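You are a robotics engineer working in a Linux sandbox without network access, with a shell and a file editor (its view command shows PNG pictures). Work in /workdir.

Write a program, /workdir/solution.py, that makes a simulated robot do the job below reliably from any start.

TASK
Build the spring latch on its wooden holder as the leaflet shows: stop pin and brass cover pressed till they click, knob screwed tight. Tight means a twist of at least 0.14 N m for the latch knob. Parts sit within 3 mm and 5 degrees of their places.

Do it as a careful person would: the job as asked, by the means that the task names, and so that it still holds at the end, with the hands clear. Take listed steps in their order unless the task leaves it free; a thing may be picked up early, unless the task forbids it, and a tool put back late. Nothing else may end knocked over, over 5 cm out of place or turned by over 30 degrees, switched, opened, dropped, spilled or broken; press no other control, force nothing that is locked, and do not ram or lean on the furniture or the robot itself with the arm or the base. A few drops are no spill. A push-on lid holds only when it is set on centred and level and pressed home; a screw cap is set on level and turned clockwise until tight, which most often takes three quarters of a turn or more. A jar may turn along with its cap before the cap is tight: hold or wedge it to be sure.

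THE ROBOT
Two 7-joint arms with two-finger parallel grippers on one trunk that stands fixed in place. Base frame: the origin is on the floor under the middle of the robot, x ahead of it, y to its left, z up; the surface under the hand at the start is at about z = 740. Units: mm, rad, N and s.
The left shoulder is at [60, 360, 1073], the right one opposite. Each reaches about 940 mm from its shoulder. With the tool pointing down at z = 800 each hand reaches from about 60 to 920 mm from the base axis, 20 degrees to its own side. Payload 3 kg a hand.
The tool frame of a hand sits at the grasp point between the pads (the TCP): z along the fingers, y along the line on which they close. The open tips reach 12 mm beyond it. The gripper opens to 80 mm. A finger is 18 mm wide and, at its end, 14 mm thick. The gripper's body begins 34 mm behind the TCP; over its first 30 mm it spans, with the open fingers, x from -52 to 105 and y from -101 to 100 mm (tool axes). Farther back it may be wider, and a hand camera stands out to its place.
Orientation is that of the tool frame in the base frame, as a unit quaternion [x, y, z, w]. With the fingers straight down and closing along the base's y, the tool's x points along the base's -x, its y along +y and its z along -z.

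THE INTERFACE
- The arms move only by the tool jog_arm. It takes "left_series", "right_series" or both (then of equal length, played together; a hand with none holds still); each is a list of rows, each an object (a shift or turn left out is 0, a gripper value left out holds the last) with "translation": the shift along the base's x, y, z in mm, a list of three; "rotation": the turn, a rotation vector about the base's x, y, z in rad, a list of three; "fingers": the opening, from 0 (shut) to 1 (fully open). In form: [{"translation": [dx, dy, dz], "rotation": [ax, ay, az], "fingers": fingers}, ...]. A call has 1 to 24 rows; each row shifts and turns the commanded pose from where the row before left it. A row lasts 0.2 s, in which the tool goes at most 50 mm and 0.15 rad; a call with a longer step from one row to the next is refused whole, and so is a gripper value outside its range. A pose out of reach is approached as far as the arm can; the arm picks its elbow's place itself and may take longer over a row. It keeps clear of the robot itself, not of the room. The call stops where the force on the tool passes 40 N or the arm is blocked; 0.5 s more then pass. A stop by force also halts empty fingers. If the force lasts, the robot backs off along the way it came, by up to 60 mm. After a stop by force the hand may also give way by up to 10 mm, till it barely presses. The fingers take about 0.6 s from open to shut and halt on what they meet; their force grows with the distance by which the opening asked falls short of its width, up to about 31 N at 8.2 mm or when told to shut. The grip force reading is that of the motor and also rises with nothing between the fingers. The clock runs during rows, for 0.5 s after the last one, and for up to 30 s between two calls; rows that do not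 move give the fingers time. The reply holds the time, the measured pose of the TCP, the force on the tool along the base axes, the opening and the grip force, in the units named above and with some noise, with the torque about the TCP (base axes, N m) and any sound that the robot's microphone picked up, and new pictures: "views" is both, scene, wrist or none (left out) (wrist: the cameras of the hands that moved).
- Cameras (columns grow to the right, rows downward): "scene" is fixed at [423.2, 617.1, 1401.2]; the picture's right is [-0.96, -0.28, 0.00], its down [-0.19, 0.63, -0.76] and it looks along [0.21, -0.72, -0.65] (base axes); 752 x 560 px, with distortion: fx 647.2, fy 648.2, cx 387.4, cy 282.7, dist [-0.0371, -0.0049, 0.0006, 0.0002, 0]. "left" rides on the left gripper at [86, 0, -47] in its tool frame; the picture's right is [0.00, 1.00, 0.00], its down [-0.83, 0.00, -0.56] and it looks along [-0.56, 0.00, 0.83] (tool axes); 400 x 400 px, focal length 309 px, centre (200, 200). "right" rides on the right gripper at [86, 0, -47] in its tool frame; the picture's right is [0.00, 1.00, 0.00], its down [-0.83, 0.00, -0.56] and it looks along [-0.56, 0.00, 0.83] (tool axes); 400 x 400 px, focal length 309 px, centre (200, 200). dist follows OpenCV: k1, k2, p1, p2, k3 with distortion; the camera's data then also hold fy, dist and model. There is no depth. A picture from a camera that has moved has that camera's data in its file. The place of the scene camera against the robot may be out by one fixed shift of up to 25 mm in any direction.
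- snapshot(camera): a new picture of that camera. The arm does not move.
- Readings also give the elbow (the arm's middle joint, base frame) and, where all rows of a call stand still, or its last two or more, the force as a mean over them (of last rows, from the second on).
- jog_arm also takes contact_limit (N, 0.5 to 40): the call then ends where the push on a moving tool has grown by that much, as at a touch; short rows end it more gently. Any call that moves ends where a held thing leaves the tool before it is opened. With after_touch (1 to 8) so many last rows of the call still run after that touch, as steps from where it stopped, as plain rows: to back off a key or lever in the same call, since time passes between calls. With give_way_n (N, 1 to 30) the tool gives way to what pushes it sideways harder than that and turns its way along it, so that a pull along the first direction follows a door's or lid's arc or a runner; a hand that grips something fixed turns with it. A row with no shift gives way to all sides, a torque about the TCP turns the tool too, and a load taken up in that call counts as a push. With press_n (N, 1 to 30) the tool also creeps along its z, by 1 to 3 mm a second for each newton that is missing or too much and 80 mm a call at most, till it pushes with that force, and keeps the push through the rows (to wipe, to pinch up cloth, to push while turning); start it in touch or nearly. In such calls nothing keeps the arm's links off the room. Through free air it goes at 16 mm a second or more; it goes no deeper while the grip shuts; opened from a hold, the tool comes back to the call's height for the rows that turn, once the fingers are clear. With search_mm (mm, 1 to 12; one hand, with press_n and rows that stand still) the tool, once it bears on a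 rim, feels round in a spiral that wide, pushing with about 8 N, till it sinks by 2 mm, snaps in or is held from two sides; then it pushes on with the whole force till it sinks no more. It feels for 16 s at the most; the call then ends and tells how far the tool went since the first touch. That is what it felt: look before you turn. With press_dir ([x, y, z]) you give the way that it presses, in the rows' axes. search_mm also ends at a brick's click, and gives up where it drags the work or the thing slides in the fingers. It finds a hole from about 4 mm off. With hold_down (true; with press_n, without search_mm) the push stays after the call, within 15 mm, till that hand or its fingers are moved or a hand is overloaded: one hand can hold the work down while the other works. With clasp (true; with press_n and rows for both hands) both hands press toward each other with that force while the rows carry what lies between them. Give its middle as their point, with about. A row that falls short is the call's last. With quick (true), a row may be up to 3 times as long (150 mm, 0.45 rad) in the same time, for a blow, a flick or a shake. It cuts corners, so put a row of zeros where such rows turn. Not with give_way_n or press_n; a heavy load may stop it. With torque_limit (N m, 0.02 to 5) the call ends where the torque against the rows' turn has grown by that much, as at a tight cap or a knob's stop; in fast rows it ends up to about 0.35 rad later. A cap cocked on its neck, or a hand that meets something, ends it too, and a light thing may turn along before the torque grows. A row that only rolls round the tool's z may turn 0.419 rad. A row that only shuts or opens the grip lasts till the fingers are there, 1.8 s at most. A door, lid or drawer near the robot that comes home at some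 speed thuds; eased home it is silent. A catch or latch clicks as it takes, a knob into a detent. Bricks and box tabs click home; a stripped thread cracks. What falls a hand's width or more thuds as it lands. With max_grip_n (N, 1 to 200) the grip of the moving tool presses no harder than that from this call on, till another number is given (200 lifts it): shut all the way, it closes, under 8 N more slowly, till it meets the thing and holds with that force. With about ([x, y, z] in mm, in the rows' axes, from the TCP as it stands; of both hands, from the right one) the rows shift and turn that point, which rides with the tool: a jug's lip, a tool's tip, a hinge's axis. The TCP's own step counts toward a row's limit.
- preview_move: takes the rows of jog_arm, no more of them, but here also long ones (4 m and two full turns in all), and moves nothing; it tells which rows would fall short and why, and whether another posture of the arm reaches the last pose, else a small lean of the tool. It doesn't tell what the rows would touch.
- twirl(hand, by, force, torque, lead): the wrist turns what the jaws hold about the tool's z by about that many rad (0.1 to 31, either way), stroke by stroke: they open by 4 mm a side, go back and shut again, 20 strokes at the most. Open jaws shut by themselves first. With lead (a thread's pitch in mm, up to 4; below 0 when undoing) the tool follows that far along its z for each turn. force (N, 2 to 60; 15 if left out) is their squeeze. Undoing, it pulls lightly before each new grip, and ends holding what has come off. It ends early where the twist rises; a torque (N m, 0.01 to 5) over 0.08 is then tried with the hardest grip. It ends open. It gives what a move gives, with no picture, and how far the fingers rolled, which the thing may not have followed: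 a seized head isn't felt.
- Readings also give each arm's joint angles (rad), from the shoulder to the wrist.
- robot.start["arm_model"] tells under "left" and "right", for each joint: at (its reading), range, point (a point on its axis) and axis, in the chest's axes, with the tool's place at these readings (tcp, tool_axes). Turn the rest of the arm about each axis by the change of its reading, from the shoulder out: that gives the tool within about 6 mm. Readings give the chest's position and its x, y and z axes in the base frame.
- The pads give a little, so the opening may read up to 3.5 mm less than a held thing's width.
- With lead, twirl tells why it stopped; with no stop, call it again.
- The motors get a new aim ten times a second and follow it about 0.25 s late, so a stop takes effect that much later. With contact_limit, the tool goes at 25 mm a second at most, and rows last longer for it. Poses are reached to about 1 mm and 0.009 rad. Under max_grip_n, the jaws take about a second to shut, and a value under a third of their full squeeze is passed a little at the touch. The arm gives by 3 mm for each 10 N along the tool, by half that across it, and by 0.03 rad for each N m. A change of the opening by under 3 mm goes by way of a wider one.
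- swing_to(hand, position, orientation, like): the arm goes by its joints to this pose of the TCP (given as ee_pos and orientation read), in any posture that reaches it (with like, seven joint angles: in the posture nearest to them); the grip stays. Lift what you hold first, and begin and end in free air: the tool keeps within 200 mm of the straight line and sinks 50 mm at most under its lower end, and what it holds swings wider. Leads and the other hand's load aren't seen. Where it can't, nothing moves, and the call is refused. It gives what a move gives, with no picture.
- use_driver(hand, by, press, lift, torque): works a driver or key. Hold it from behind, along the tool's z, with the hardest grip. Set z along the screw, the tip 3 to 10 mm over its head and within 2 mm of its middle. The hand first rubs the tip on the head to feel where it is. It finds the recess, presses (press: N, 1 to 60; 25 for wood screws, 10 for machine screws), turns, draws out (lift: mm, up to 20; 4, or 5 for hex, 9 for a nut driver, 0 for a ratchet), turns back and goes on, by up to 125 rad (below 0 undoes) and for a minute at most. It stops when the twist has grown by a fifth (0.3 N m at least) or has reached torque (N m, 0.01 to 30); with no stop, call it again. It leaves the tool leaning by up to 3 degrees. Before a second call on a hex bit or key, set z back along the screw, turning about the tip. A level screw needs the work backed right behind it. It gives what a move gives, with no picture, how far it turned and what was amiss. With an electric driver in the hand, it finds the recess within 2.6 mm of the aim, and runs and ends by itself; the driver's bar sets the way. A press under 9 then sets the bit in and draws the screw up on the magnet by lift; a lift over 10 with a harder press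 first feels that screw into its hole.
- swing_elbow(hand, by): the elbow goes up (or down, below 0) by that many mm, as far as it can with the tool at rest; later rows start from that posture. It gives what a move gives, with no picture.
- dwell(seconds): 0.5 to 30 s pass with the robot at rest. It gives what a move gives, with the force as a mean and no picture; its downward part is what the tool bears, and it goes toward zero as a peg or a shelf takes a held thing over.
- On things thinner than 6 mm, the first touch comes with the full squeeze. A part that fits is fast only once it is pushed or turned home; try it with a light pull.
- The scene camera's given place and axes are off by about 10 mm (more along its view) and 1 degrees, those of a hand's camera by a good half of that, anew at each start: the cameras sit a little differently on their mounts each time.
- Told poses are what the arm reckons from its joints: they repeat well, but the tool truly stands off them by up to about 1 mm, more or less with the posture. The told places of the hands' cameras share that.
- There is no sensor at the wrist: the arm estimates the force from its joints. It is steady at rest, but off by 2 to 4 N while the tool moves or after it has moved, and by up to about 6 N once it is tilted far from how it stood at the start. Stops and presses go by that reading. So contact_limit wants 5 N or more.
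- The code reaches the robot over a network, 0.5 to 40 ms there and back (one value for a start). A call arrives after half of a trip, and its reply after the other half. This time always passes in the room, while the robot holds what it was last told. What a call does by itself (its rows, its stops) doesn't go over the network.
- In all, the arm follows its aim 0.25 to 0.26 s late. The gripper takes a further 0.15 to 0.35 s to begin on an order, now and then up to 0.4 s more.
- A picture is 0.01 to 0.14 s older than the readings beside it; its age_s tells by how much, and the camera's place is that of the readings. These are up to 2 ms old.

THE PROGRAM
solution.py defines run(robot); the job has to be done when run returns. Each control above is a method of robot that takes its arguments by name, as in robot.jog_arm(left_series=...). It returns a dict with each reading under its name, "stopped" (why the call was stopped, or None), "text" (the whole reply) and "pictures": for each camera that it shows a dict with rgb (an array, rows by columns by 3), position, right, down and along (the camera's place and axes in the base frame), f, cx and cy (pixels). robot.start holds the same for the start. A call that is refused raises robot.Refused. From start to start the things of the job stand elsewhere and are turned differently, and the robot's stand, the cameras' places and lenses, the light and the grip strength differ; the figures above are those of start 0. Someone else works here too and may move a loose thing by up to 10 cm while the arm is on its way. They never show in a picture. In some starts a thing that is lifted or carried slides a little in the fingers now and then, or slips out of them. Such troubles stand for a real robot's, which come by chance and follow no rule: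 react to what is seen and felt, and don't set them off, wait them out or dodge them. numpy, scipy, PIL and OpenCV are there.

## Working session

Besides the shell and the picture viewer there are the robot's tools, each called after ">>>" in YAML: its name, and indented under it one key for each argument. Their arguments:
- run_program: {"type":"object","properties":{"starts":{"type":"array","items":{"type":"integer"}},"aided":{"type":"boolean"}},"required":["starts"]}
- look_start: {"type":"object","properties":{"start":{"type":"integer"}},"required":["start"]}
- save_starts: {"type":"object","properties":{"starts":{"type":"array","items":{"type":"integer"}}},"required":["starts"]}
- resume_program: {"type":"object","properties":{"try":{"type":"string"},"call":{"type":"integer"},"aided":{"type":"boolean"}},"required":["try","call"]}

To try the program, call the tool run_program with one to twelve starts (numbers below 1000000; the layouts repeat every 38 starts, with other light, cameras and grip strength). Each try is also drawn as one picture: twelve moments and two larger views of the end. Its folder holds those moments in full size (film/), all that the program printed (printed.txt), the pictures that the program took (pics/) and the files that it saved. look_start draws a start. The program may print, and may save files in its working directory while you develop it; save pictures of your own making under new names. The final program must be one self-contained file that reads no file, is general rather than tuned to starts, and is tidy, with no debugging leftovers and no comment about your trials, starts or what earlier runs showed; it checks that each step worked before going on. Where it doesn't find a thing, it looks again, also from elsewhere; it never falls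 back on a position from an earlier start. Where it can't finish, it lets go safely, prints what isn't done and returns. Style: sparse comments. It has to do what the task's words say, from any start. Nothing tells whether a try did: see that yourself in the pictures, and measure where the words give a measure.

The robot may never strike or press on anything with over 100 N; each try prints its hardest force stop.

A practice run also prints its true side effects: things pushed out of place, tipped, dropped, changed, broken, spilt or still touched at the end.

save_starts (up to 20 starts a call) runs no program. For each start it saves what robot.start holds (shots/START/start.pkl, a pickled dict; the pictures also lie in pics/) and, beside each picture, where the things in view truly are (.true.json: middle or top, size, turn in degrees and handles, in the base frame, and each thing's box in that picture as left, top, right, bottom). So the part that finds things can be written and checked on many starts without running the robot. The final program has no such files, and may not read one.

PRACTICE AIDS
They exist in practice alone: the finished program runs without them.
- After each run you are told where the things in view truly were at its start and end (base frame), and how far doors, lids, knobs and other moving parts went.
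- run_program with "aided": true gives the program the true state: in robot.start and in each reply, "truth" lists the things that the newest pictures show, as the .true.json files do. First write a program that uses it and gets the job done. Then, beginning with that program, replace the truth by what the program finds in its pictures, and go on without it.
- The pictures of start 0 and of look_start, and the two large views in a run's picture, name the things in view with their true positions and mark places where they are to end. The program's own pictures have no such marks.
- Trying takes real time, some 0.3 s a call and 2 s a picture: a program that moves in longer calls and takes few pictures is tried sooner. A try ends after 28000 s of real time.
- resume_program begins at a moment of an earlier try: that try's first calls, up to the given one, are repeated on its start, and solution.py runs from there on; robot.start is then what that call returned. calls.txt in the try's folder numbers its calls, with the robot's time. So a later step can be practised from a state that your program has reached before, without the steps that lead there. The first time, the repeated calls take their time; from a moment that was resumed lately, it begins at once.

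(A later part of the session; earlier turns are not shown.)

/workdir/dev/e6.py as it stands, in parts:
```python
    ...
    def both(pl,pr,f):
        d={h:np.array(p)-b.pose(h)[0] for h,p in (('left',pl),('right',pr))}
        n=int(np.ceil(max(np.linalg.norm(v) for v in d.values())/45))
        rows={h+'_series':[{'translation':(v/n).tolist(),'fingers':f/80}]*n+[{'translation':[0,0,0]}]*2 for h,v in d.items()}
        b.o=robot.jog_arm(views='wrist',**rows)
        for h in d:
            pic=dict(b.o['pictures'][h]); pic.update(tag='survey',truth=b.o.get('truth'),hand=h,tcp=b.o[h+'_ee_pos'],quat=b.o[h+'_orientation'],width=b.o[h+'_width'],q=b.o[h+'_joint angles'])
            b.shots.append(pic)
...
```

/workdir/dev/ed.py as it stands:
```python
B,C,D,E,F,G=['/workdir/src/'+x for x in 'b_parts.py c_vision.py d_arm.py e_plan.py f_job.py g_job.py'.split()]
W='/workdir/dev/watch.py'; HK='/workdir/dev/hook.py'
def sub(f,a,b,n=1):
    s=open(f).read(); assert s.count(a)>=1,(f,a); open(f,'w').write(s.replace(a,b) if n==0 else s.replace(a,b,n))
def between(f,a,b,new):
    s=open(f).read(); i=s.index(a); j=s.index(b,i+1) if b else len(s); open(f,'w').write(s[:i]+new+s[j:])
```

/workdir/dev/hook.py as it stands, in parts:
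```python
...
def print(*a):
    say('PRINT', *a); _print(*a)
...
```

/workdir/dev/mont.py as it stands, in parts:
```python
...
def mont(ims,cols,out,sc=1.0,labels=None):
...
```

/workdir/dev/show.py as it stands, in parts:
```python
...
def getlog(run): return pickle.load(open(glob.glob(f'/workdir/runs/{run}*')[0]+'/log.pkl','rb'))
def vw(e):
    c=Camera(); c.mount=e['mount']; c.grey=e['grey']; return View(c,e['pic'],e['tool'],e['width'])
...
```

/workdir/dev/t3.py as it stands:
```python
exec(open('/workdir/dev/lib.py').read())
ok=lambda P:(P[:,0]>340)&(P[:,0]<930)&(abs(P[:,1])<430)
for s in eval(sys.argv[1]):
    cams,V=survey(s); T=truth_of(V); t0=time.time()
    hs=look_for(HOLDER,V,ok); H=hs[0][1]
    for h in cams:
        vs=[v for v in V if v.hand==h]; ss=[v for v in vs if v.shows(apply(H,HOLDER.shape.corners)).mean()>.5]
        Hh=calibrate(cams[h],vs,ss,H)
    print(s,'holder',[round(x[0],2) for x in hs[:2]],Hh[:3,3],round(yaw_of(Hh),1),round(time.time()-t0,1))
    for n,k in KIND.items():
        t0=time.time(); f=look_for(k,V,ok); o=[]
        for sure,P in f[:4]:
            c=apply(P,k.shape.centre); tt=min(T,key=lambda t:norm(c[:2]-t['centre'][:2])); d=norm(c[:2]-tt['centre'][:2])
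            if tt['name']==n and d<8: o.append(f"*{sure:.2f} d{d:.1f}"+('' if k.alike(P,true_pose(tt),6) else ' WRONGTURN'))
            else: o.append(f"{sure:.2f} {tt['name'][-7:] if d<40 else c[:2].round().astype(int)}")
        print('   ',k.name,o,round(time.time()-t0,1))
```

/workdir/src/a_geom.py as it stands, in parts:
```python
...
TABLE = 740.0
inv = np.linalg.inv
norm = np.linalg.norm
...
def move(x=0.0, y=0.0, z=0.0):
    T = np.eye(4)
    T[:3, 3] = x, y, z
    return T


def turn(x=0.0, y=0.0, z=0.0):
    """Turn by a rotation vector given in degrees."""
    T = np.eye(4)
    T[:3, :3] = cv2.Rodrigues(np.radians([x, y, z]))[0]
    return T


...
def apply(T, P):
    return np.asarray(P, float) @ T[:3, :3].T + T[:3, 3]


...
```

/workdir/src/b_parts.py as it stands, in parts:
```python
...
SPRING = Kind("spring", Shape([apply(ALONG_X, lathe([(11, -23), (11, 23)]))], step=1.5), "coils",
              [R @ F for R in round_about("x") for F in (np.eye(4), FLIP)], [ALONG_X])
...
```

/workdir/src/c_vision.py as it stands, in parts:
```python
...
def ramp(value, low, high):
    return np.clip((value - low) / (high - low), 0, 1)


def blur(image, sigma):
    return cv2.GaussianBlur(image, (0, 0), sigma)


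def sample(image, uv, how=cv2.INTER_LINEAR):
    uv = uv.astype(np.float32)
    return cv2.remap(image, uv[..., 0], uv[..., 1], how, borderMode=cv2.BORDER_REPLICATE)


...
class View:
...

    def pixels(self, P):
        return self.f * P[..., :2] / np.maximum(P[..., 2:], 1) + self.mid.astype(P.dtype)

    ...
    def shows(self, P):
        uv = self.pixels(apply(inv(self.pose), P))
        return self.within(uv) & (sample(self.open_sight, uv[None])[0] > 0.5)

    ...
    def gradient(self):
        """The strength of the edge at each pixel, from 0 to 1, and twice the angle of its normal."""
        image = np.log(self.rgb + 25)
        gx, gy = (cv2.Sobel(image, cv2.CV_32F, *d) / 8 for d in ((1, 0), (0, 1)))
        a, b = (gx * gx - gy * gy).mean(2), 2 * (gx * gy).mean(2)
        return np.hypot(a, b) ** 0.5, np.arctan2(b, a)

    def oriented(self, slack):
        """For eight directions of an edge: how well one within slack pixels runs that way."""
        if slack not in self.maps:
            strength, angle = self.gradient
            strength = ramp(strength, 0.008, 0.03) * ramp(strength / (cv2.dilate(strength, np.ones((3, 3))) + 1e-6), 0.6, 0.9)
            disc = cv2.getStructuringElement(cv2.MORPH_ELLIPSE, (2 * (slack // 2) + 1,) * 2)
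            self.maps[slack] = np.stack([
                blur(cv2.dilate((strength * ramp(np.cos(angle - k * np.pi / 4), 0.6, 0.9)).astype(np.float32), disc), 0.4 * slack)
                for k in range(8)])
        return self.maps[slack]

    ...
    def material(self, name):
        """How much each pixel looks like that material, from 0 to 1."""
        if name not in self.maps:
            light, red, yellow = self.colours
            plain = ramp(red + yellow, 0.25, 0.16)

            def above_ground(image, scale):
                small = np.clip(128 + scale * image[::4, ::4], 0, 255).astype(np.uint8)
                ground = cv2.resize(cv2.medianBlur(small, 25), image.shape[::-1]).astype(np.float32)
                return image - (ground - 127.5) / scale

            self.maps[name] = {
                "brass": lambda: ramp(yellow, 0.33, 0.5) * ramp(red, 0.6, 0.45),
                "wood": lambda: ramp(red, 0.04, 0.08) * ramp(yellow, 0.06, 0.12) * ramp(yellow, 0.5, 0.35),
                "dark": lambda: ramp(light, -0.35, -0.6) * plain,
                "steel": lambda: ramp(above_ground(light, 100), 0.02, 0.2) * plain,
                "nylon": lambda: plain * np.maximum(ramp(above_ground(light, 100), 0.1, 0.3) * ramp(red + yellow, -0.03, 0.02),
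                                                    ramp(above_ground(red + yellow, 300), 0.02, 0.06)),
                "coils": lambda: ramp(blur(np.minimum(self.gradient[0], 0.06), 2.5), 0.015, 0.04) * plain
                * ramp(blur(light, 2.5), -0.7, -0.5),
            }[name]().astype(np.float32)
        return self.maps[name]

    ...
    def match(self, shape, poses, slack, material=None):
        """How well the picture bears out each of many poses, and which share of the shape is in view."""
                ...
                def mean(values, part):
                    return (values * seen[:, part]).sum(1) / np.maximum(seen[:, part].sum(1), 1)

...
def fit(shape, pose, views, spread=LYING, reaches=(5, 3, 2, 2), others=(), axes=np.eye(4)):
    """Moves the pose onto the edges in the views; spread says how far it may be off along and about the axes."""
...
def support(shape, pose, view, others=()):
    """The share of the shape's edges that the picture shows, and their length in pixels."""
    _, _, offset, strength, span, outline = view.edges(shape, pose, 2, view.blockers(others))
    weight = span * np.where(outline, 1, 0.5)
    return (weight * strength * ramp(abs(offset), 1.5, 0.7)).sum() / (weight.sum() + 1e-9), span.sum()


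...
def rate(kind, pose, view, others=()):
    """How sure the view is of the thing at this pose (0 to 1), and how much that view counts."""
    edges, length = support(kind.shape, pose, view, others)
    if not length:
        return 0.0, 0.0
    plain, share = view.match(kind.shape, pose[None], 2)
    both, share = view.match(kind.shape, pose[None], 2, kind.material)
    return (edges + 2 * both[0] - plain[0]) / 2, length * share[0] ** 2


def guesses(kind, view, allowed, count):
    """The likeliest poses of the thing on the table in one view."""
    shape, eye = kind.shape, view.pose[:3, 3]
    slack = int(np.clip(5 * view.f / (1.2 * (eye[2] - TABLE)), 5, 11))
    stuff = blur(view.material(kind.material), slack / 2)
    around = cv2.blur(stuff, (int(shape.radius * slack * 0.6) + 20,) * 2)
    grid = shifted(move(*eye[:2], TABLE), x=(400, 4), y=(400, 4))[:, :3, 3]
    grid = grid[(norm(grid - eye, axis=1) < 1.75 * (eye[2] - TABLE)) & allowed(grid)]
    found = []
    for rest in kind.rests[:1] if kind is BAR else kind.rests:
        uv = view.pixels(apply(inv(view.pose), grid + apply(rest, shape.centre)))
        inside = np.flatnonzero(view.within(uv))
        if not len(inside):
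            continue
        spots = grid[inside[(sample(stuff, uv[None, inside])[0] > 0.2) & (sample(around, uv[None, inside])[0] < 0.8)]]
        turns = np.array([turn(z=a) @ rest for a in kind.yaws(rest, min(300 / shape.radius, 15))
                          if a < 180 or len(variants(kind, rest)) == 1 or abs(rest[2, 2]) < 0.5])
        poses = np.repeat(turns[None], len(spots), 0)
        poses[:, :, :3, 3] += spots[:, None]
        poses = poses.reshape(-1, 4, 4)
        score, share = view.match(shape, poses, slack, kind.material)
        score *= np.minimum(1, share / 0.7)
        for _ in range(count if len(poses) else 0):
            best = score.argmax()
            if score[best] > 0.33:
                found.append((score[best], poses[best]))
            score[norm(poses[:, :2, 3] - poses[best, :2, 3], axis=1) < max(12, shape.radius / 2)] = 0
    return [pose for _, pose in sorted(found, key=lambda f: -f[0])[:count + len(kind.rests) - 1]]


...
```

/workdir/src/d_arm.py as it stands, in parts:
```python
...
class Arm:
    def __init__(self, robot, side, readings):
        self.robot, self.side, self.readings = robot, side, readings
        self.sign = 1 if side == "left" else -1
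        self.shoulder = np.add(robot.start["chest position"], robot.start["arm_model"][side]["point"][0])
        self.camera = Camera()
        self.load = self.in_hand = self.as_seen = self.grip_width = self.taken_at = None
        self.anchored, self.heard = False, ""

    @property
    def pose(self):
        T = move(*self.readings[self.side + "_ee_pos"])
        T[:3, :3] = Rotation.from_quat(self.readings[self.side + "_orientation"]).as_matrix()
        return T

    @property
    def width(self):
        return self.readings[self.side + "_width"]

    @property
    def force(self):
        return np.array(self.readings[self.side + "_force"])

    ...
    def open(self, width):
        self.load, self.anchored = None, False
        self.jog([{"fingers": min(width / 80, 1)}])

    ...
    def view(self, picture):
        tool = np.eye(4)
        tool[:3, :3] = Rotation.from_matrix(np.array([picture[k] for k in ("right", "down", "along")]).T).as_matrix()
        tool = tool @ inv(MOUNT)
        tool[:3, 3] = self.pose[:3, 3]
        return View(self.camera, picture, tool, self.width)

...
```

```bash
cd /workdir && cat > dev/g1.py <<'E'
exec(open('/workdir/dev/show.py').read().split("if __name__")[0])
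import re
def lay(s):
    L=open('/workdir/dev/lay.txt').read().split('\n'); i=next(k for k,l in enumerate(L) if l.startswith(f'{s%38} scene')); out=[]
    for l in L[i+1:]:
        if not l.startswith(' '): break
        m=re.match(r'\s*(.*?) (\[.*?\]) (\[.*?\]) (\S+) (\S+)',l); out.append((m[1],np.array(eval(m[2])),float(m[4]),float(m[5])))
    return out
E
cat > dev/g2.py <<'E'
exec(open('/workdir/dev/g1.py').read())
ims=[];labs=[]
for run,s in (('034_start7',7),('034_start8',8),('034_start1',1),('034_start3',3)):
    L=getlog(run)['log']; n,c,yaw,_=next(x for x in lay(s) if x[0]=='coil spring'); print(s,c,yaw)
    P=move(c[0],c[1],740)@turn(z=yaw)@SPRING.rests[0]; k=0
    for i,e in enumerate(L):
        v=vw(e)
        if v.shows(apply(P,SPRING.shape.corners)).all() and k<5:
            p=fit(SPRING.shape,P,[v],(4,4,.2,.03,.03,10),(5,3,2)); uv=v.pixels(apply(inv(v.pose),p[:3,3]))
            print('  ',i,e['tag'],'rate %.2f sup %.2f'%(rate(SPRING,p,v)[0],support(SPRING.shape,p,v)[0]),'match %.2f'%v.match(SPRING.shape,p[None],5,'coils')[0][0],(p[:3,3]-P[:3,3]))
            r=int(v.f*45/norm(v.pose[:3,3]-p[:3,3]))
            a=cv2.getRectSubPix(gam(np.clip(v.rgb,0,255)[:,:,::-1],.7),(2*r,2*r),tuple(map(float,uv))); b=cv2.getRectSubPix((v.material('coils')*255).astype(np.uint8),(2*r,2*r),tuple(map(float,uv)))
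            ims.append(np.hstack([cv2.resize(a,(170,170),interpolation=cv2.INTER_CUBIC),cv2.cvtColor(cv2.resize(b,(170,170)),cv2.COLOR_GRAY2BGR)])); labs.append(f'{s}:{i}'); k+=1
mont(ims,5,'/workdir/dev/v.png',1,labs)
E
python dev/g2.py
```

```text
Traceback (most recent call last):
  File "/workdir/dev/g2.py", line 4, in <module>
    L=getlog(run)['log']; n,c,yaw,_=next(x for x in lay(s) if x[0]=='coil spring'); print(s,c,yaw)
                                                    ~~~^^^
  File "<string>", line 7, in lay
TypeError: 'NoneType' object is not subscriptable
```

View /workdir/dev/v.png

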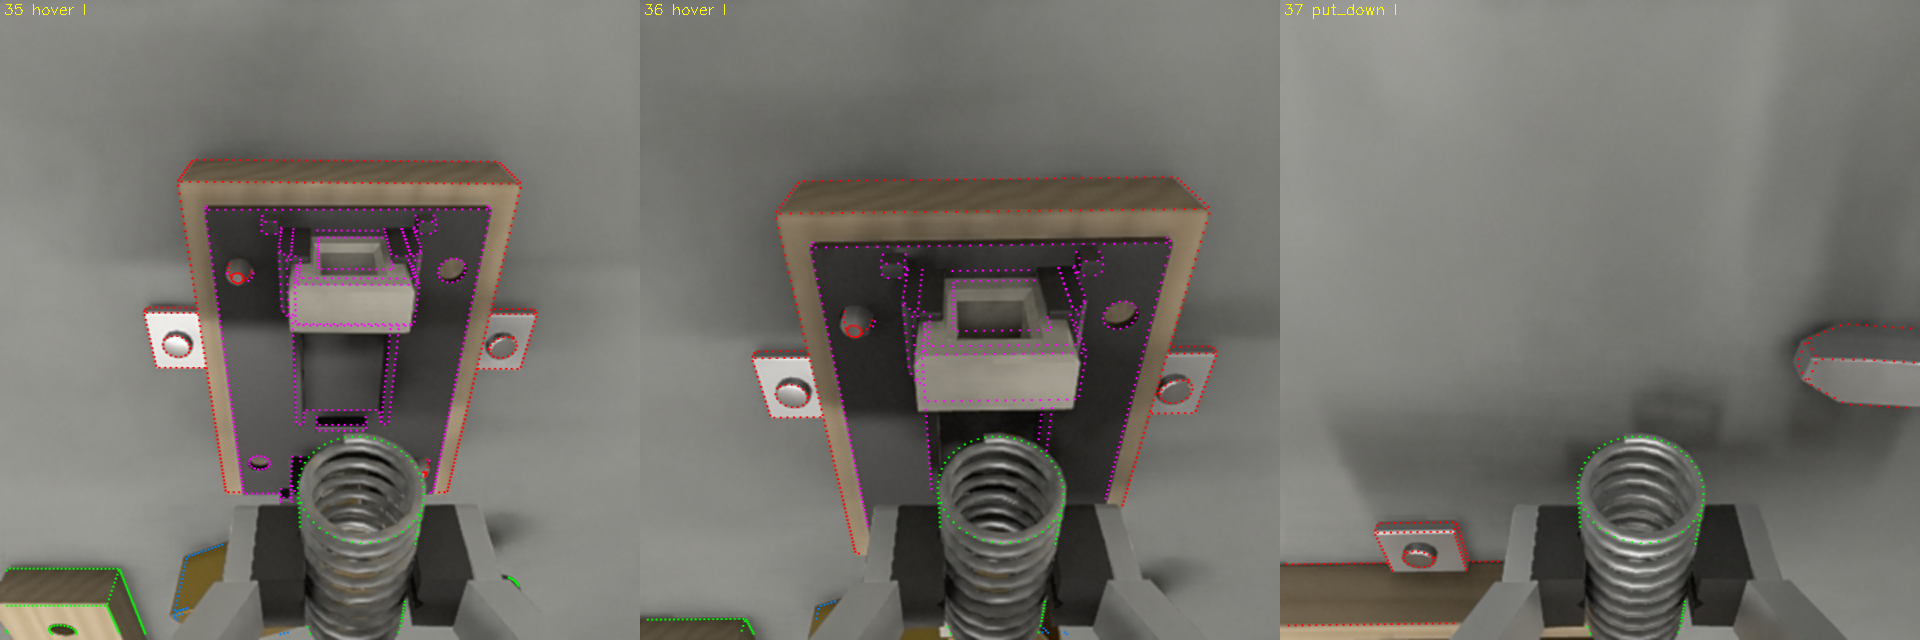

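```bash
cd /workdir && sed -n '/^7 scene/,/^8 scene/p' dev/lay.txt | cut -c1-160; sed -i "s/; out.append((m\[1\]/\n        if m: out.append((m[1]/" dev/g1.py; rm dev/v.png; python dev/g2.py
```

```text
7 scene [ 229.4   73.2 2022.2] L [588.3, 330.8, 996.7] R [665.6, -120.4, 1086.3] [0.1, 0.1, 1072.9]
     latch plate [734.0, 159.0, 749.0] [110.0, 70.0, 19.0] 17.0 0 [740.0, 759.0]
     nylon guide [496.0, 25.0, 753.0] [12.0, 26.0, 26.0] -66.0 0 [740.0, 766.0]
     nylon guide [489.0, 209.0, 753.0] [12.0, 26.0, 26.0] -133.0 0 [740.0, 766.0]
     coil spring [567.0, 70.0, 751.0] [46.0, 22.0, 22.0] 102.0 0 [740.0, 762.0]
     latch bar [623.0, 264.0, 746.0] [160.0, 12.0, 12.0] -80.0 0 [740.0, 752.0]
     brass cover [702.0, -140.0, 754.0] [100.0, 38.0, 28.0] -32.0 0 [740.0, 768.0]
     latch knob [526.0, -71.0, 760.0] [28.0, 28.0, 40.0] -63.0 0 [740.0, 780.0]
     stop pin [612.0, -239.0, 750.0] [14.0, 14.0, 20.0] 132.0 0 [740.0, 760.0]
   other ['axle board', 'axle washer', 'brass bush', 'nylon wheel', 'rubber buffer']
8 scene [ 240.5  947.7 1485.9] L [618.6, 246.0, 1080.9] R [544.6, -240.3, 985.2] [0.1, 0.1, 1073.0]
7 [567.  70. 751.] 102.0
   1 survey rate 0.45 sup 0.38 match 0.41 [1.93 0.52 0.  ]
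   2 survey rate 0.43 sup 0.35 match 0.48 [ 1.18 -0.72  0.  ]
   13 look_at rate 0.67 sup 0.69 match 0.60 [ 0.54 -0.49 -0.01]
   33 survey rate 0.62 sup 0.74 match 0.56 [ 0.82  1.07 -0.  ]
   34 survey rate 0.61 sup 0.63 match 0.57 [ 0.16 -1.33 -0.  ]
8 [599. 234. 751.] 116.0
   0 survey rate 0.56 sup 0.72 match 0.52 [1.23 0.46 0.  ]
   2 survey rate 0.58 sup 0.77 match 0.47 [-0.98  1.07  0.  ]
   26 take rate 0.40 sup 0.45 match 0.39 [1.28 0.25 0.  ]
   32 take rate 0.54 sup 0.52 match 0.60 [ 0.1  -0.5  -0.02]
   33 look_at rate 0.67 sup 0.71 match 0.65 [ 0.48 -1.17 -0.  ]
1 [655.  92. 751.] 180.0
   0 survey rate 0.41 sup 0.36 match 0.35 [-1.24  1.86 -0.01]
   1 survey rate 0.65 sup 0.70 match 0.68 [1.74 2.45 0.01]
   2 survey rate 0.45 sup 0.43 match 0.45 [-1.16  0.83 -0.  ]
   4 survey rate 0.26 sup 0.32 match 0.17 [ 0.11 -1.7   0.  ]
   13 look_at rate 0.60 sup 0.61 match 0.60 [ 1.29  0.29 -0.01]
3 [766. 277. 751.] 160.0
   0 survey rate 0.71 sup 0.86 match 0.64 [0.76 0.47 0.  ]
   6 survey rate 0.70 sup 0.77 match 0.68 [-0.05  0.57 -0.  ]
   32 take rate 0.58 sup 0.49 match 0.67 [ 0.24  0.47 -0.03]
   33 take rate 0.58 sup 0.51 match 0.71 [ 0.52  0.58 -0.04]
   38 take rate 0.61 sup 0.50 match 0.68 [ 0.68  0.33 -0.01]
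```

View /workdir/dev/v.png

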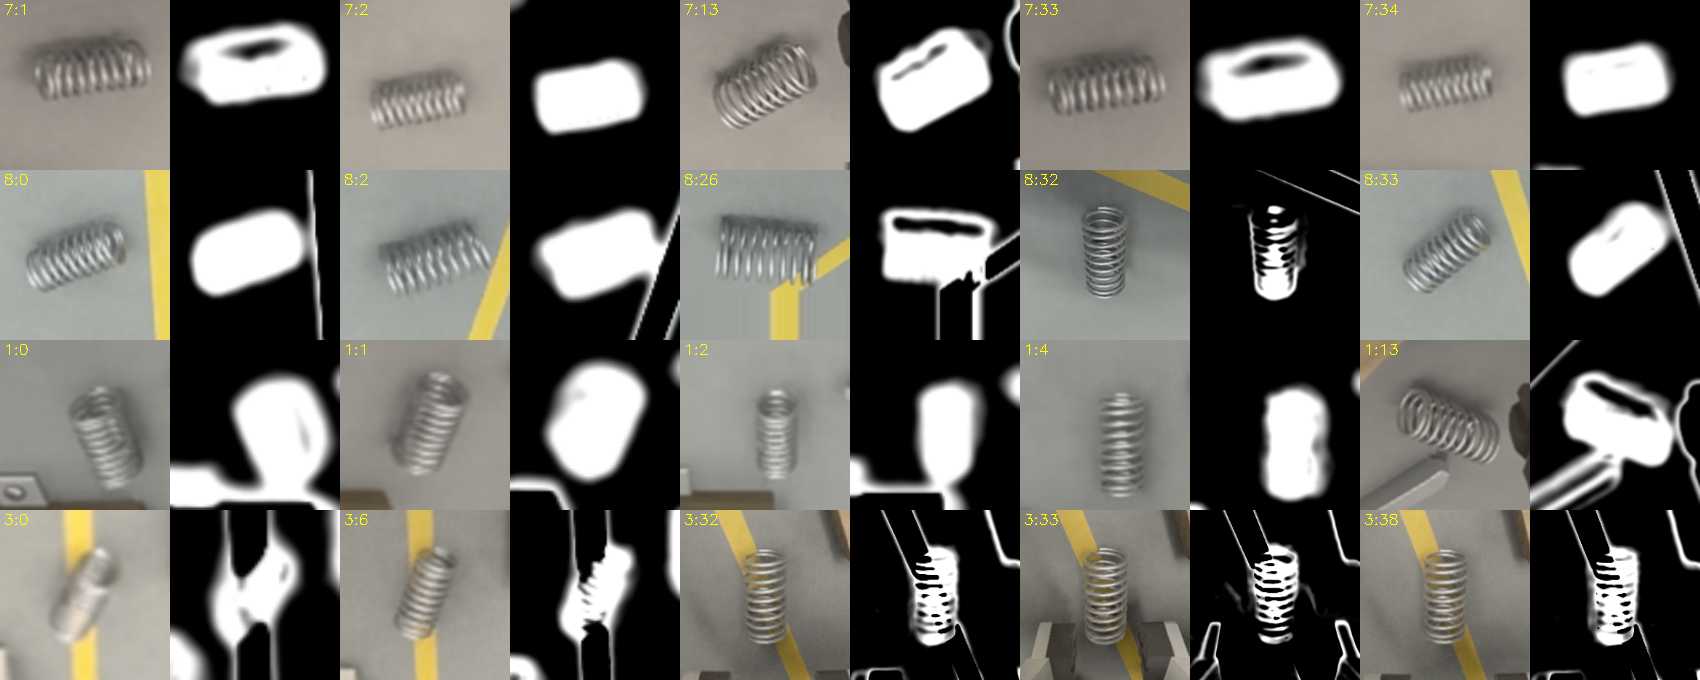

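```bash
cd /workdir && cat > dev/p1.py <<'E'
exec(open('/workdir/dev/ed.py').read())
sub(C,'''                "coils": lambda: ramp(blur(np.minimum(self.gradient[0], 0.06), 2.5), 0.015, 0.04) * plain
                * ramp(blur(light, 2.5), -0.7, -0.5),
''','''                "coils": lambda: textured() * ramp(blur(light, 2 * self.scale), -0.8, -0.6),
''')
sub(C,'''            self.maps[name] = {
''','''            def textured():
                edges = cv2.morphologyEx(ramp(self.gradient[0], 0.012, 0.03), cv2.MORPH_CLOSE, disc(4.5 * self.scale))
                return cv2.morphologyEx(edges, cv2.MORPH_OPEN, disc(13 * self.scale))

            self.maps[name] = {
''')
sub(C,'''def sample(''','''def disc(size):
    return cv2.getStructuringElement(cv2.MORPH_ELLIPSE, (2 * int(size / 2) + 1,) * 2)


def sample(''')
sub(C,'''            disc = cv2.getStructuringElement(cv2.MORPH_ELLIPSE, (2 * (slack // 2) + 1,) * 2)
''','')
sub(C,"astype(np.float32), disc), 0.4","astype(np.float32), disc(slack)), 0.4")
sub(C,'''    def pixels(self, P):''','''    @property
    def scale(self):
        """About how many pixels a mm on the table takes up."""
        return self.f / (1.2 * (self.pose[2, 3] - TABLE))

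    def pixels(self, P):''')
sub(C,"int(np.clip(5 * view.f / (1.2 * (eye[2] - TABLE)), 5, 11))","int(np.clip(5 * view.scale, 5, 11))")
sub(C,'''    return (edges + 2 * both[0] - plain[0]) / 2, length * share[0] ** 2''','''    trust = 0.2 if kind is SPRING else 0.5
    return trust * edges + (1 - trust) * (2 * both[0] - plain[0]), length * share[0] ** 2''')
E
python dev/p1.py; python dev/g2.py
```

```text
7 [567.  70. 751.] 102.0
   1 survey rate 0.38 sup 0.38 match 0.34 [1.93 0.52 0.  ]
   2 survey rate 0.48 sup 0.35 match 0.48 [ 1.18 -0.72  0.  ]
   13 look_at rate 0.61 sup 0.69 match 0.58 [ 0.54 -0.49 -0.01]
   33 survey rate 0.51 sup 0.74 match 0.54 [ 0.82  1.07 -0.  ]
   34 survey rate 0.56 sup 0.63 match 0.55 [ 0.16 -1.33 -0.  ]
8 [599. 234. 751.] 116.0
   0 survey rate 0.48 sup 0.72 match 0.52 [1.23 0.46 0.  ]
   2 survey rate 0.35 sup 0.77 match 0.39 [-0.98  1.07  0.  ]
   26 take rate 0.30 sup 0.45 match 0.35 [1.28 0.25 0.  ]
   32 take rate 0.58 sup 0.52 match 0.61 [ 0.1  -0.5  -0.02]
   33 look_at rate 0.57 sup 0.71 match 0.60 [ 0.48 -1.17 -0.  ]
1 [655.  92. 751.] 180.0
   0 survey rate 0.38 sup 0.36 match 0.32 [-1.24  1.86 -0.01]
   1 survey rate 0.60 sup 0.70 match 0.66 [1.74 2.45 0.01]
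   2 survey rate 0.47 sup 0.43 match 0.46 [-1.16  0.83 -0.  ]
   4 survey rate 0.25 sup 0.32 match 0.19 [ 0.11 -1.7   0.  ]
   13 look_at rate 0.54 sup 0.61 match 0.57 [ 1.29  0.29 -0.01]
3 [766. 277. 751.] 160.0
   0 survey rate 0.52 sup 0.86 match 0.57 [0.76 0.47 0.  ]
   6 survey rate 0.52 sup 0.77 match 0.59 [-0.05  0.57 -0.  ]
   32 take rate 0.71 sup 0.49 match 0.71 [ 0.24  0.47 -0.03]
   33 take rate 0.64 sup 0.51 match 0.72 [ 0.52  0.58 -0.04]
   38 take rate 0.73 sup 0.50 match 0.70 [ 0.68  0.33 -0.01]
```

View /workdir/dev/v.png

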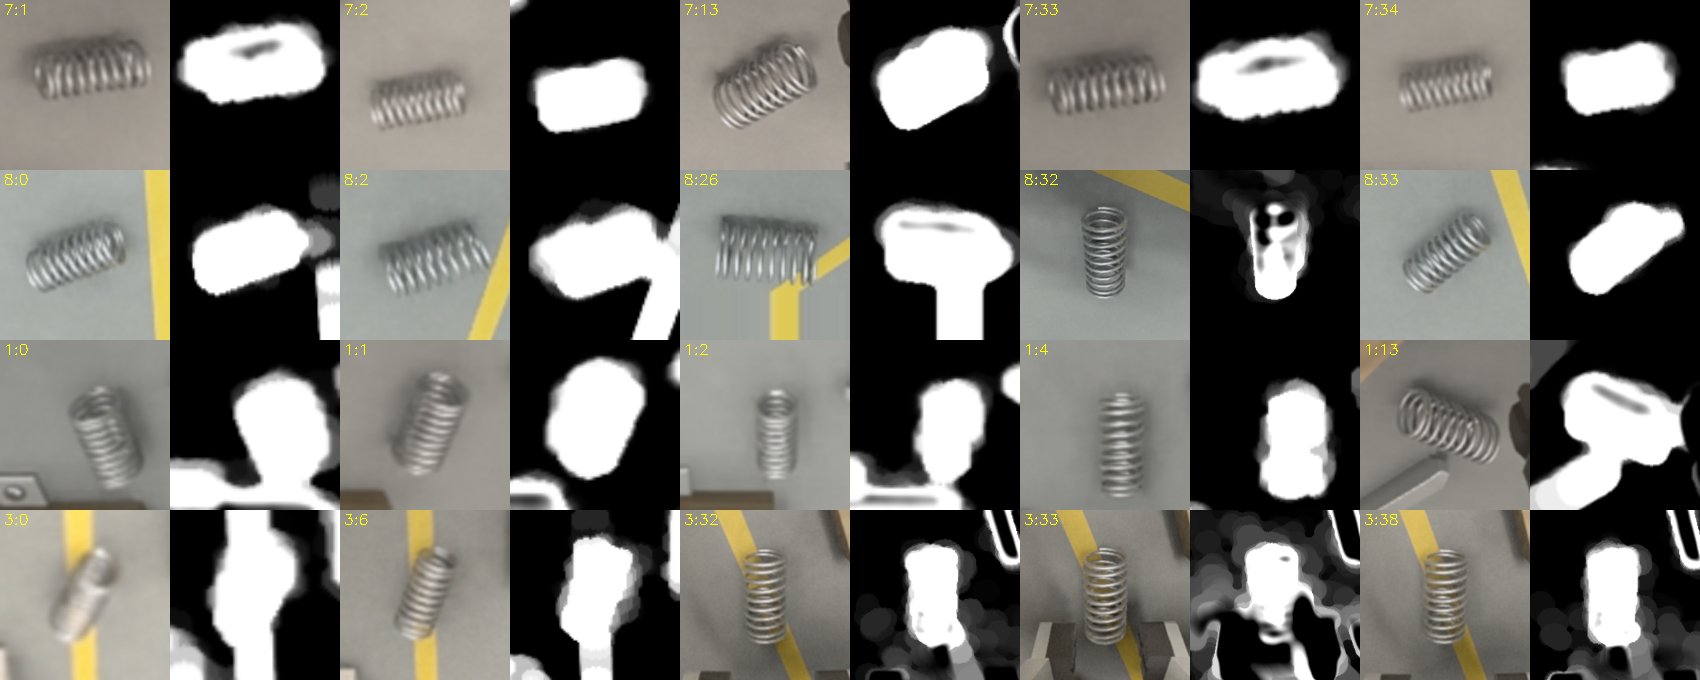

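```bash
cd /workdir && cat > dev/g3.py <<'E'
exec(open('/workdir/dev/g1.py').read())
def surf(v,P,xs,span=60):
    e=apply(inv(P),v.pose[:3,3]); ph=np.arctan2(e[2],e[1])+np.radians(np.arange(-span,span+1,10))
    X,PH=np.meshgrid(xs,ph); pts=np.stack([X,10.2*np.cos(PH),10.2*np.sin(PH)],-1)
    I=sample(np.log(v.rgb.mean(2)+25),v.pixels(apply(inv(v.pose)@P,pts))); return X,PH,I
for run,s in (('034_start7',7),('034_start8',8),('034_start1',1),('034_start3',3)):
    L=getlog(run)['log']; n,c,yaw,_=next(x for x in lay(s) if x[0]=='coil spring')
    P=move(c[0],c[1],740)@turn(z=yaw)@SPRING.rests[0]; k=0
    for i,e in enumerate(L):
        v=vw(e)
        if v.shows(apply(P,SPRING.shape.corners)).all() and k<5:
            k+=1; X,PH,I=surf(v,P,np.arange(-19,19.1,.5)); I=I-cv2.GaussianBlur(I,(0,1),5)
            r=[(abs((I*np.exp(1j*(2*np.pi*X/p+h*PH))).mean())*2**.5/I.std(),p,h) for p in np.arange(3.5,6.5,.05) for h in (1,0,-1)]
            print(s,i,np.array(max(r)),'amp %.3f'%I.std(),[round(max(x for x in r if x[2]==h)[0],2) for h in (1,0,-1)])
E
python dev/g3.py
```

```text
7 1 [0.55 4.95 1.  ] amp 0.153 [np.float64(0.55), np.float64(0.41), np.float64(0.28)]
7 2 [0.3  5.45 1.  ] amp 0.066 [np.float64(0.3), np.float64(0.27), np.float64(0.24)]
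7 13 [ 0.62  5.05 -1.  ] amp 0.198 [np.float64(0.33), np.float64(0.4), np.float64(0.62)]
7 33 [ 0.73  5.05 -1.  ] amp 0.173 [np.float64(0.42), np.float64(0.61), np.float64(0.73)]
7 34 [ 0.66  5.1  -1.  ] amp 0.130 [np.float64(0.44), np.float64(0.6), np.float64(0.66)]
8 0 [0.65 5.2  0.  ] amp 0.153 [np.float64(0.45), np.float64(0.65), np.float64(0.65)]
8 2 [ 0.53  5.3  -1.  ] amp 0.139 [np.float64(0.38), np.float64(0.45), np.float64(0.53)]
8 26 [0.38 5.1  1.  ] amp 0.156 [np.float64(0.38), np.float64(0.37), np.float64(0.32)]
8 32 [ 0.76  5.15 -1.  ] amp 0.264 [np.float64(0.33), np.float64(0.62), np.float64(0.76)]
8 33 [ 0.78  5.05 -1.  ] amp 0.192 [np.float64(0.46), np.float64(0.69), np.float64(0.78)]
1 0 [0.1  4.85 0.  ] amp 0.082 [np.float64(0.1), np.float64(0.1), np.float64(0.09)]
1 1 [0.42 5.1  1.  ] amp 0.079 [np.float64(0.42), np.float64(0.27), np.float64(0.14)]
1 2 [ 0.06  5.2  -1.  ] amp 0.074 [np.float64(0.06), np.float64(0.05), np.float64(0.06)]
1 4 [0.54 4.75 0.  ] amp 0.171 [np.float64(0.52), np.float64(0.54), np.float64(0.48)]
1 13 [0.63 5.1  0.  ] amp 0.215 [np.float64(0.48), np.float64(0.63), np.float64(0.63)]
3 0 [ 0.18  5.25 -1.  ] amp 0.015 [np.float64(0.16), np.float64(0.18), np.float64(0.18)]
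3 6 [0.8  5.05 0.  ] amp 0.098 [np.float64(0.62), np.float64(0.8), np.float64(0.78)]
3 32 [0.84 5.05 0.  ] amp 0.232 [np.float64(0.66), np.float64(0.84), np.float64(0.78)]
3 33 [0.8  5.05 0.  ] amp 0.282 [np.float64(0.71), np.float64(0.8), np.float64(0.68)]
3 38 [0.77 5.05 0.  ] amp 0.228 [np.float64(0.58), np.float64(0.77), np.float64(0.75)]
```

```bash
cd /workdir && cat > dev/p2.py <<'E'
exec(open('/workdir/dev/ed.py').read())
between(C,'''            def textured():''','''            self.maps[name] = {''','''            def textured():
                fine = abs(light - blur(light, 0.4 + 0.7 * self.scale))
                return cv2.morphologyEx(ramp(blur(fine, 1.2 * self.scale), 0.006, 0.016), cv2.MORPH_OPEN, disc(13 * self.scale))

''')
sub(C,"ramp(blur(light, 2 * self.scale), -0.8, -0.6)","ramp(blur(light, 2 * self.scale), -1.0, -0.8)")
E
python dev/p2.py; python dev/g2.py | awk '{printf "%s | ", substr($0,1,42)} END{print ""}'
```

```text
7 [567.  70. 751.] 102.0 |    1 survey rate 0.46 sup 0.38 match 0.39  |    2 survey rate 0.42 sup 0.35 match 0.44  |    13 look_at rate 0.67 sup 0.69 match 0.6 |    33 survey rate 0.90 sup 0.74 match 0.78 |    34 survey rate 0.85 sup 0.63 match 0.73 | 8 [599. 234. 751.] 116.0 |    0 survey rate 0.69 sup 0.72 match 0.65  |    2 survey rate 0.69 sup 0.77 match 0.61  |    26 take rate 0.33 sup 0.45 match 0.37 [ |    32 take rate 0.89 sup 0.52 match 0.80 [ |    33 look_at rate 0.93 sup 0.71 match 0.8 | 1 [655.  92. 751.] 180.0 |    0 survey rate 0.51 sup 0.36 match 0.40  |    1 survey rate 0.85 sup 0.70 match 0.82  |    2 survey rate 0.43 sup 0.43 match 0.43  |    4 survey rate 0.18 sup 0.32 match 0.14  |    13 look_at rate 0.68 sup 0.61 match 0.6 | 3 [766. 277. 751.] 160.0 |    0 survey rate 0.44 sup 0.86 match 0.52  |    6 survey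 rate 0.88 sup 0.77 match 0.81  |    32 take rate 0.86 sup 0.49 match 0.81 [ |    33 take rate 0.80 sup 0.51 match 0.82 [ |    38 take rate 0.87 sup 0.50 match 0.79 [ | 
```

View /workdir/dev/v.png

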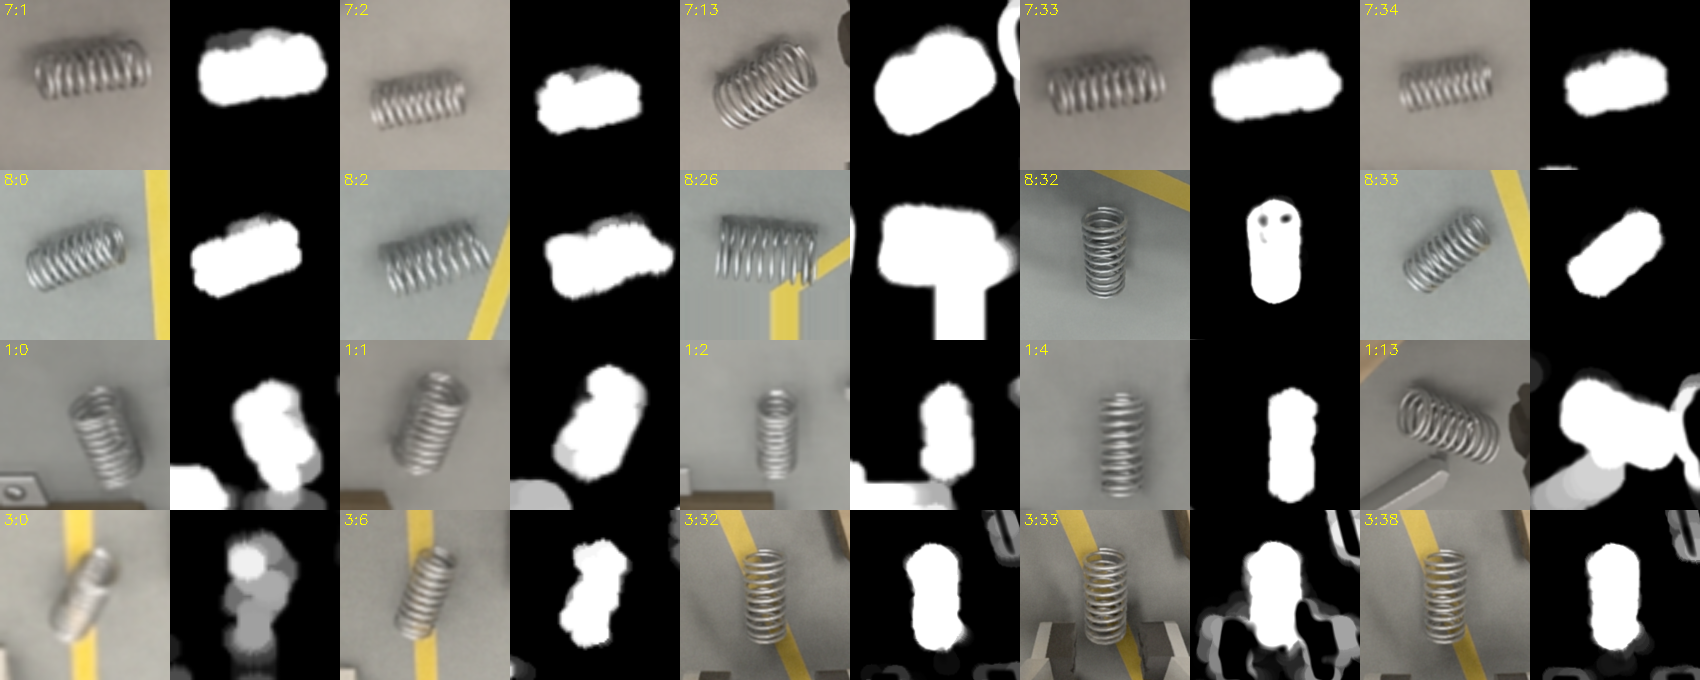

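```bash
cd /workdir && sed 's/for n,k in KIND.items():/for n,k in [("coil spring",SPRING)]:/; s/look_for(k,V,ok)/look_for(k,V,ok,3)/' dev/t3.py > dev/t3s.py && python dev/t3s.py "range(12)" | grep spring
```

```text
    spring ['*0.69 d2.2', '0.59 ss bush', '0.55 [900 193]', '0.52 n guide'] 2.1
    spring ['*0.89 d0.9', '0.67  spring', '0.59 ss bush', '0.52  spring'] 2.2
    spring ['*0.92 d0.9', '0.69  spring', '0.58  spring', '0.50 ss bush'] 2.5
    spring ['*0.80 d1.2', '0.50  spring', '0.50 [821 201]', '0.49 b board'] 2.1
    spring ['*0.80 d2.2', '0.68 ss bush', '0.47 [717 117]', '0.46 [918 265]'] 1.7
    spring ['*0.95 d0.9', '0.71  spring', '0.58 [835  58]', '0.56 n guide'] 2.9
    spring ['*0.79 d2.2', '0.50  washer', '0.50 b board', '0.50 [555 -19]'] 2.8
    spring ['*0.83 d4.0', '0.59 ss bush', '0.51 [873 180]', '0.45 le bolt'] 2.2
    spring ['*0.74 d6.0 WRONGTURN', '0.58 [875 112]', '0.49  spring', '0.47 [593 -22]'] 2.5
    spring ['*0.79 d2.5', '0.52  spring', '0.51 n wheel', '0.51  spring'] 1.6
    spring ['*0.86 d0.4', '0.57 [ 533 -133]', '0.54  spring', '0.45  washer'] 2.3
    spring ['*0.78 d1.9', '0.54 [883 301]', '0.49 le bolt', '0.48 [503 258]'] 2.1
```

```bash
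cd /workdir && grep -n -B7 -A6 "slipped" runs/034_start6/log.txt | cut -c1-200 | head -44; sed -n '/^6 scene/,/^7 scene/p' dev/lay.txt | cut -c1-100; grep -i "slip\|left the\|leaves" runs/034_start6/calls.txt | head -5 | cut -c1-300
```

```text
53-  stock bar:[654 165 746]
54-  inspect bar True [653.5 165.4 746. ] tilt 0 v35
55-  plan guide [628.7  49.8 753. ] tilt 0 None
56-  shift guide False [628.7  49.8 753. ]
57-  plan bar [653.5 165.4 746. ] tilt 0 (2.4, 'left', 'lean', array([0., 0.]), array([ 0., -0.]), 'yaw', 30, 30, 'open', 23.8, 'at', array([60. ,  0. ,  7.5]), 'to', array([705.4, 194.5, 753.5]))
58-      #111 jog_a l {'contac': 7} [-214.8  100.1   12.1] F [-0.2  0.   1.4] w 23.7  
59-      #112 jog_a l {'max_gr': 60} [-214.9  100.    12. ] F [-0.4  0.7  1.6] w 11.7  
60:  SETBACK #116 the bar slipped out of the fingers
61-      #117 jog_a l {} [-215.2  100.4   82.9] F [ 0.2 -0.3 -0.5] w 0.0   the held thing left the tool;
62-  SETBACK #117 the left arm was stopped on its way
63-== step 3 at call 118 clock 223.0
64-  plan guide [628.7  49.8 753. ] tilt 0 None
65-  shift guide False [628.7  49.8 753. ]
66-  stock bar:[654 164 746]
--
204-  stock bar:[653 165 746]
205-  inspect bar True [653.  165.4 746. ] tilt 0 v107
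206-  plan guide [628.7  49.8 753. ] tilt 0 None
207-  shift guide False [628.7  49.8 753. ]
208-  plan bar [653.  165.4 746. ] tilt 0 (2.4, 'left', 'lean', array([0., 0.]), array([ 0., -0.]), 'yaw', 30, 30, 'open', 23.8, 'at', array([60. ,  0. ,  7.5]), 'to', array([705.4, 194.5, 753.5]))
209-      #381 jog_a l {'contac': 7} [-215.    99.6   12.5] F [-0.4  0.1  3.1] w 24.0  
210-      #382 jog_a l {'max_gr': 60} [-215.3   99.7   11.9] F [-0.9 -0.4  2.3] w 11.7  
211:  SETBACK #386 the bar slipped out of the fingers
212-      #387 jog_a l {} [-215.7   99.3   82.7] F [-0.9 -0.5 -0.7] w 0.0   the held thing left the tool;
213-  SETBACK #387 the left arm was stopped on its way
214-Traceback (most recent call last):
215-  File "solution.py", line 1647, in run
216-    _run(spy)
217-    ~~~~^^^^^
6 scene [ 166.3 -619.1 1338. ] L [502.2, 302.6, 1031.2] R [593.7, -169.7, 1060.1] [-0.1, -0.0, 1072.
     latch plate [664.0, 232.0, 749.0] [110.0, 70.0, 19.0] 161.0 0 [740.0, 759.0]
     nylon guide [628.0, 50.0, 753.0] [12.0, 26.0, 26.0] 105.0 0 [740.0, 766.0]
     nylon guide [414.0, 191.0, 753.0] [12.0, 26.0, 26.0] -150.0 0 [740.0, 766.0]
     coil spring [553.0, 175.0, 751.0] [46.0, 22.0, 22.0] 84.0 0 [740.0, 762.0]
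     latch bar [663.0, 129.0, 746.0] [160.0, 12.0, 12.0] 167.0 0 [740.0, 752.0]
     brass cover [695.0, -178.0, 754.0] [100.0, 38.0, 28.0] -164.0 0 [740.0, 768.0]
     latch knob [616.0, -261.0, 760.0] [28.0, 28.0, 40.0] 130.0 0 [740.0, 780.0]
     stop pin [411.0, 77.0, 750.0] [14.0, 14.0, 20.0] -93.0 0 [740.0, 760.0]
   other ['axle board', 'axle washer', 'brass bush', 'nylon wheel', 'rubber buffer']
7 scene [ 229.4   73.2 2022.2] L [588.3, 330.8, 996.7] R [665.6, -120.4, 1086.3] [0.1, 0.1, 1072.9]
```

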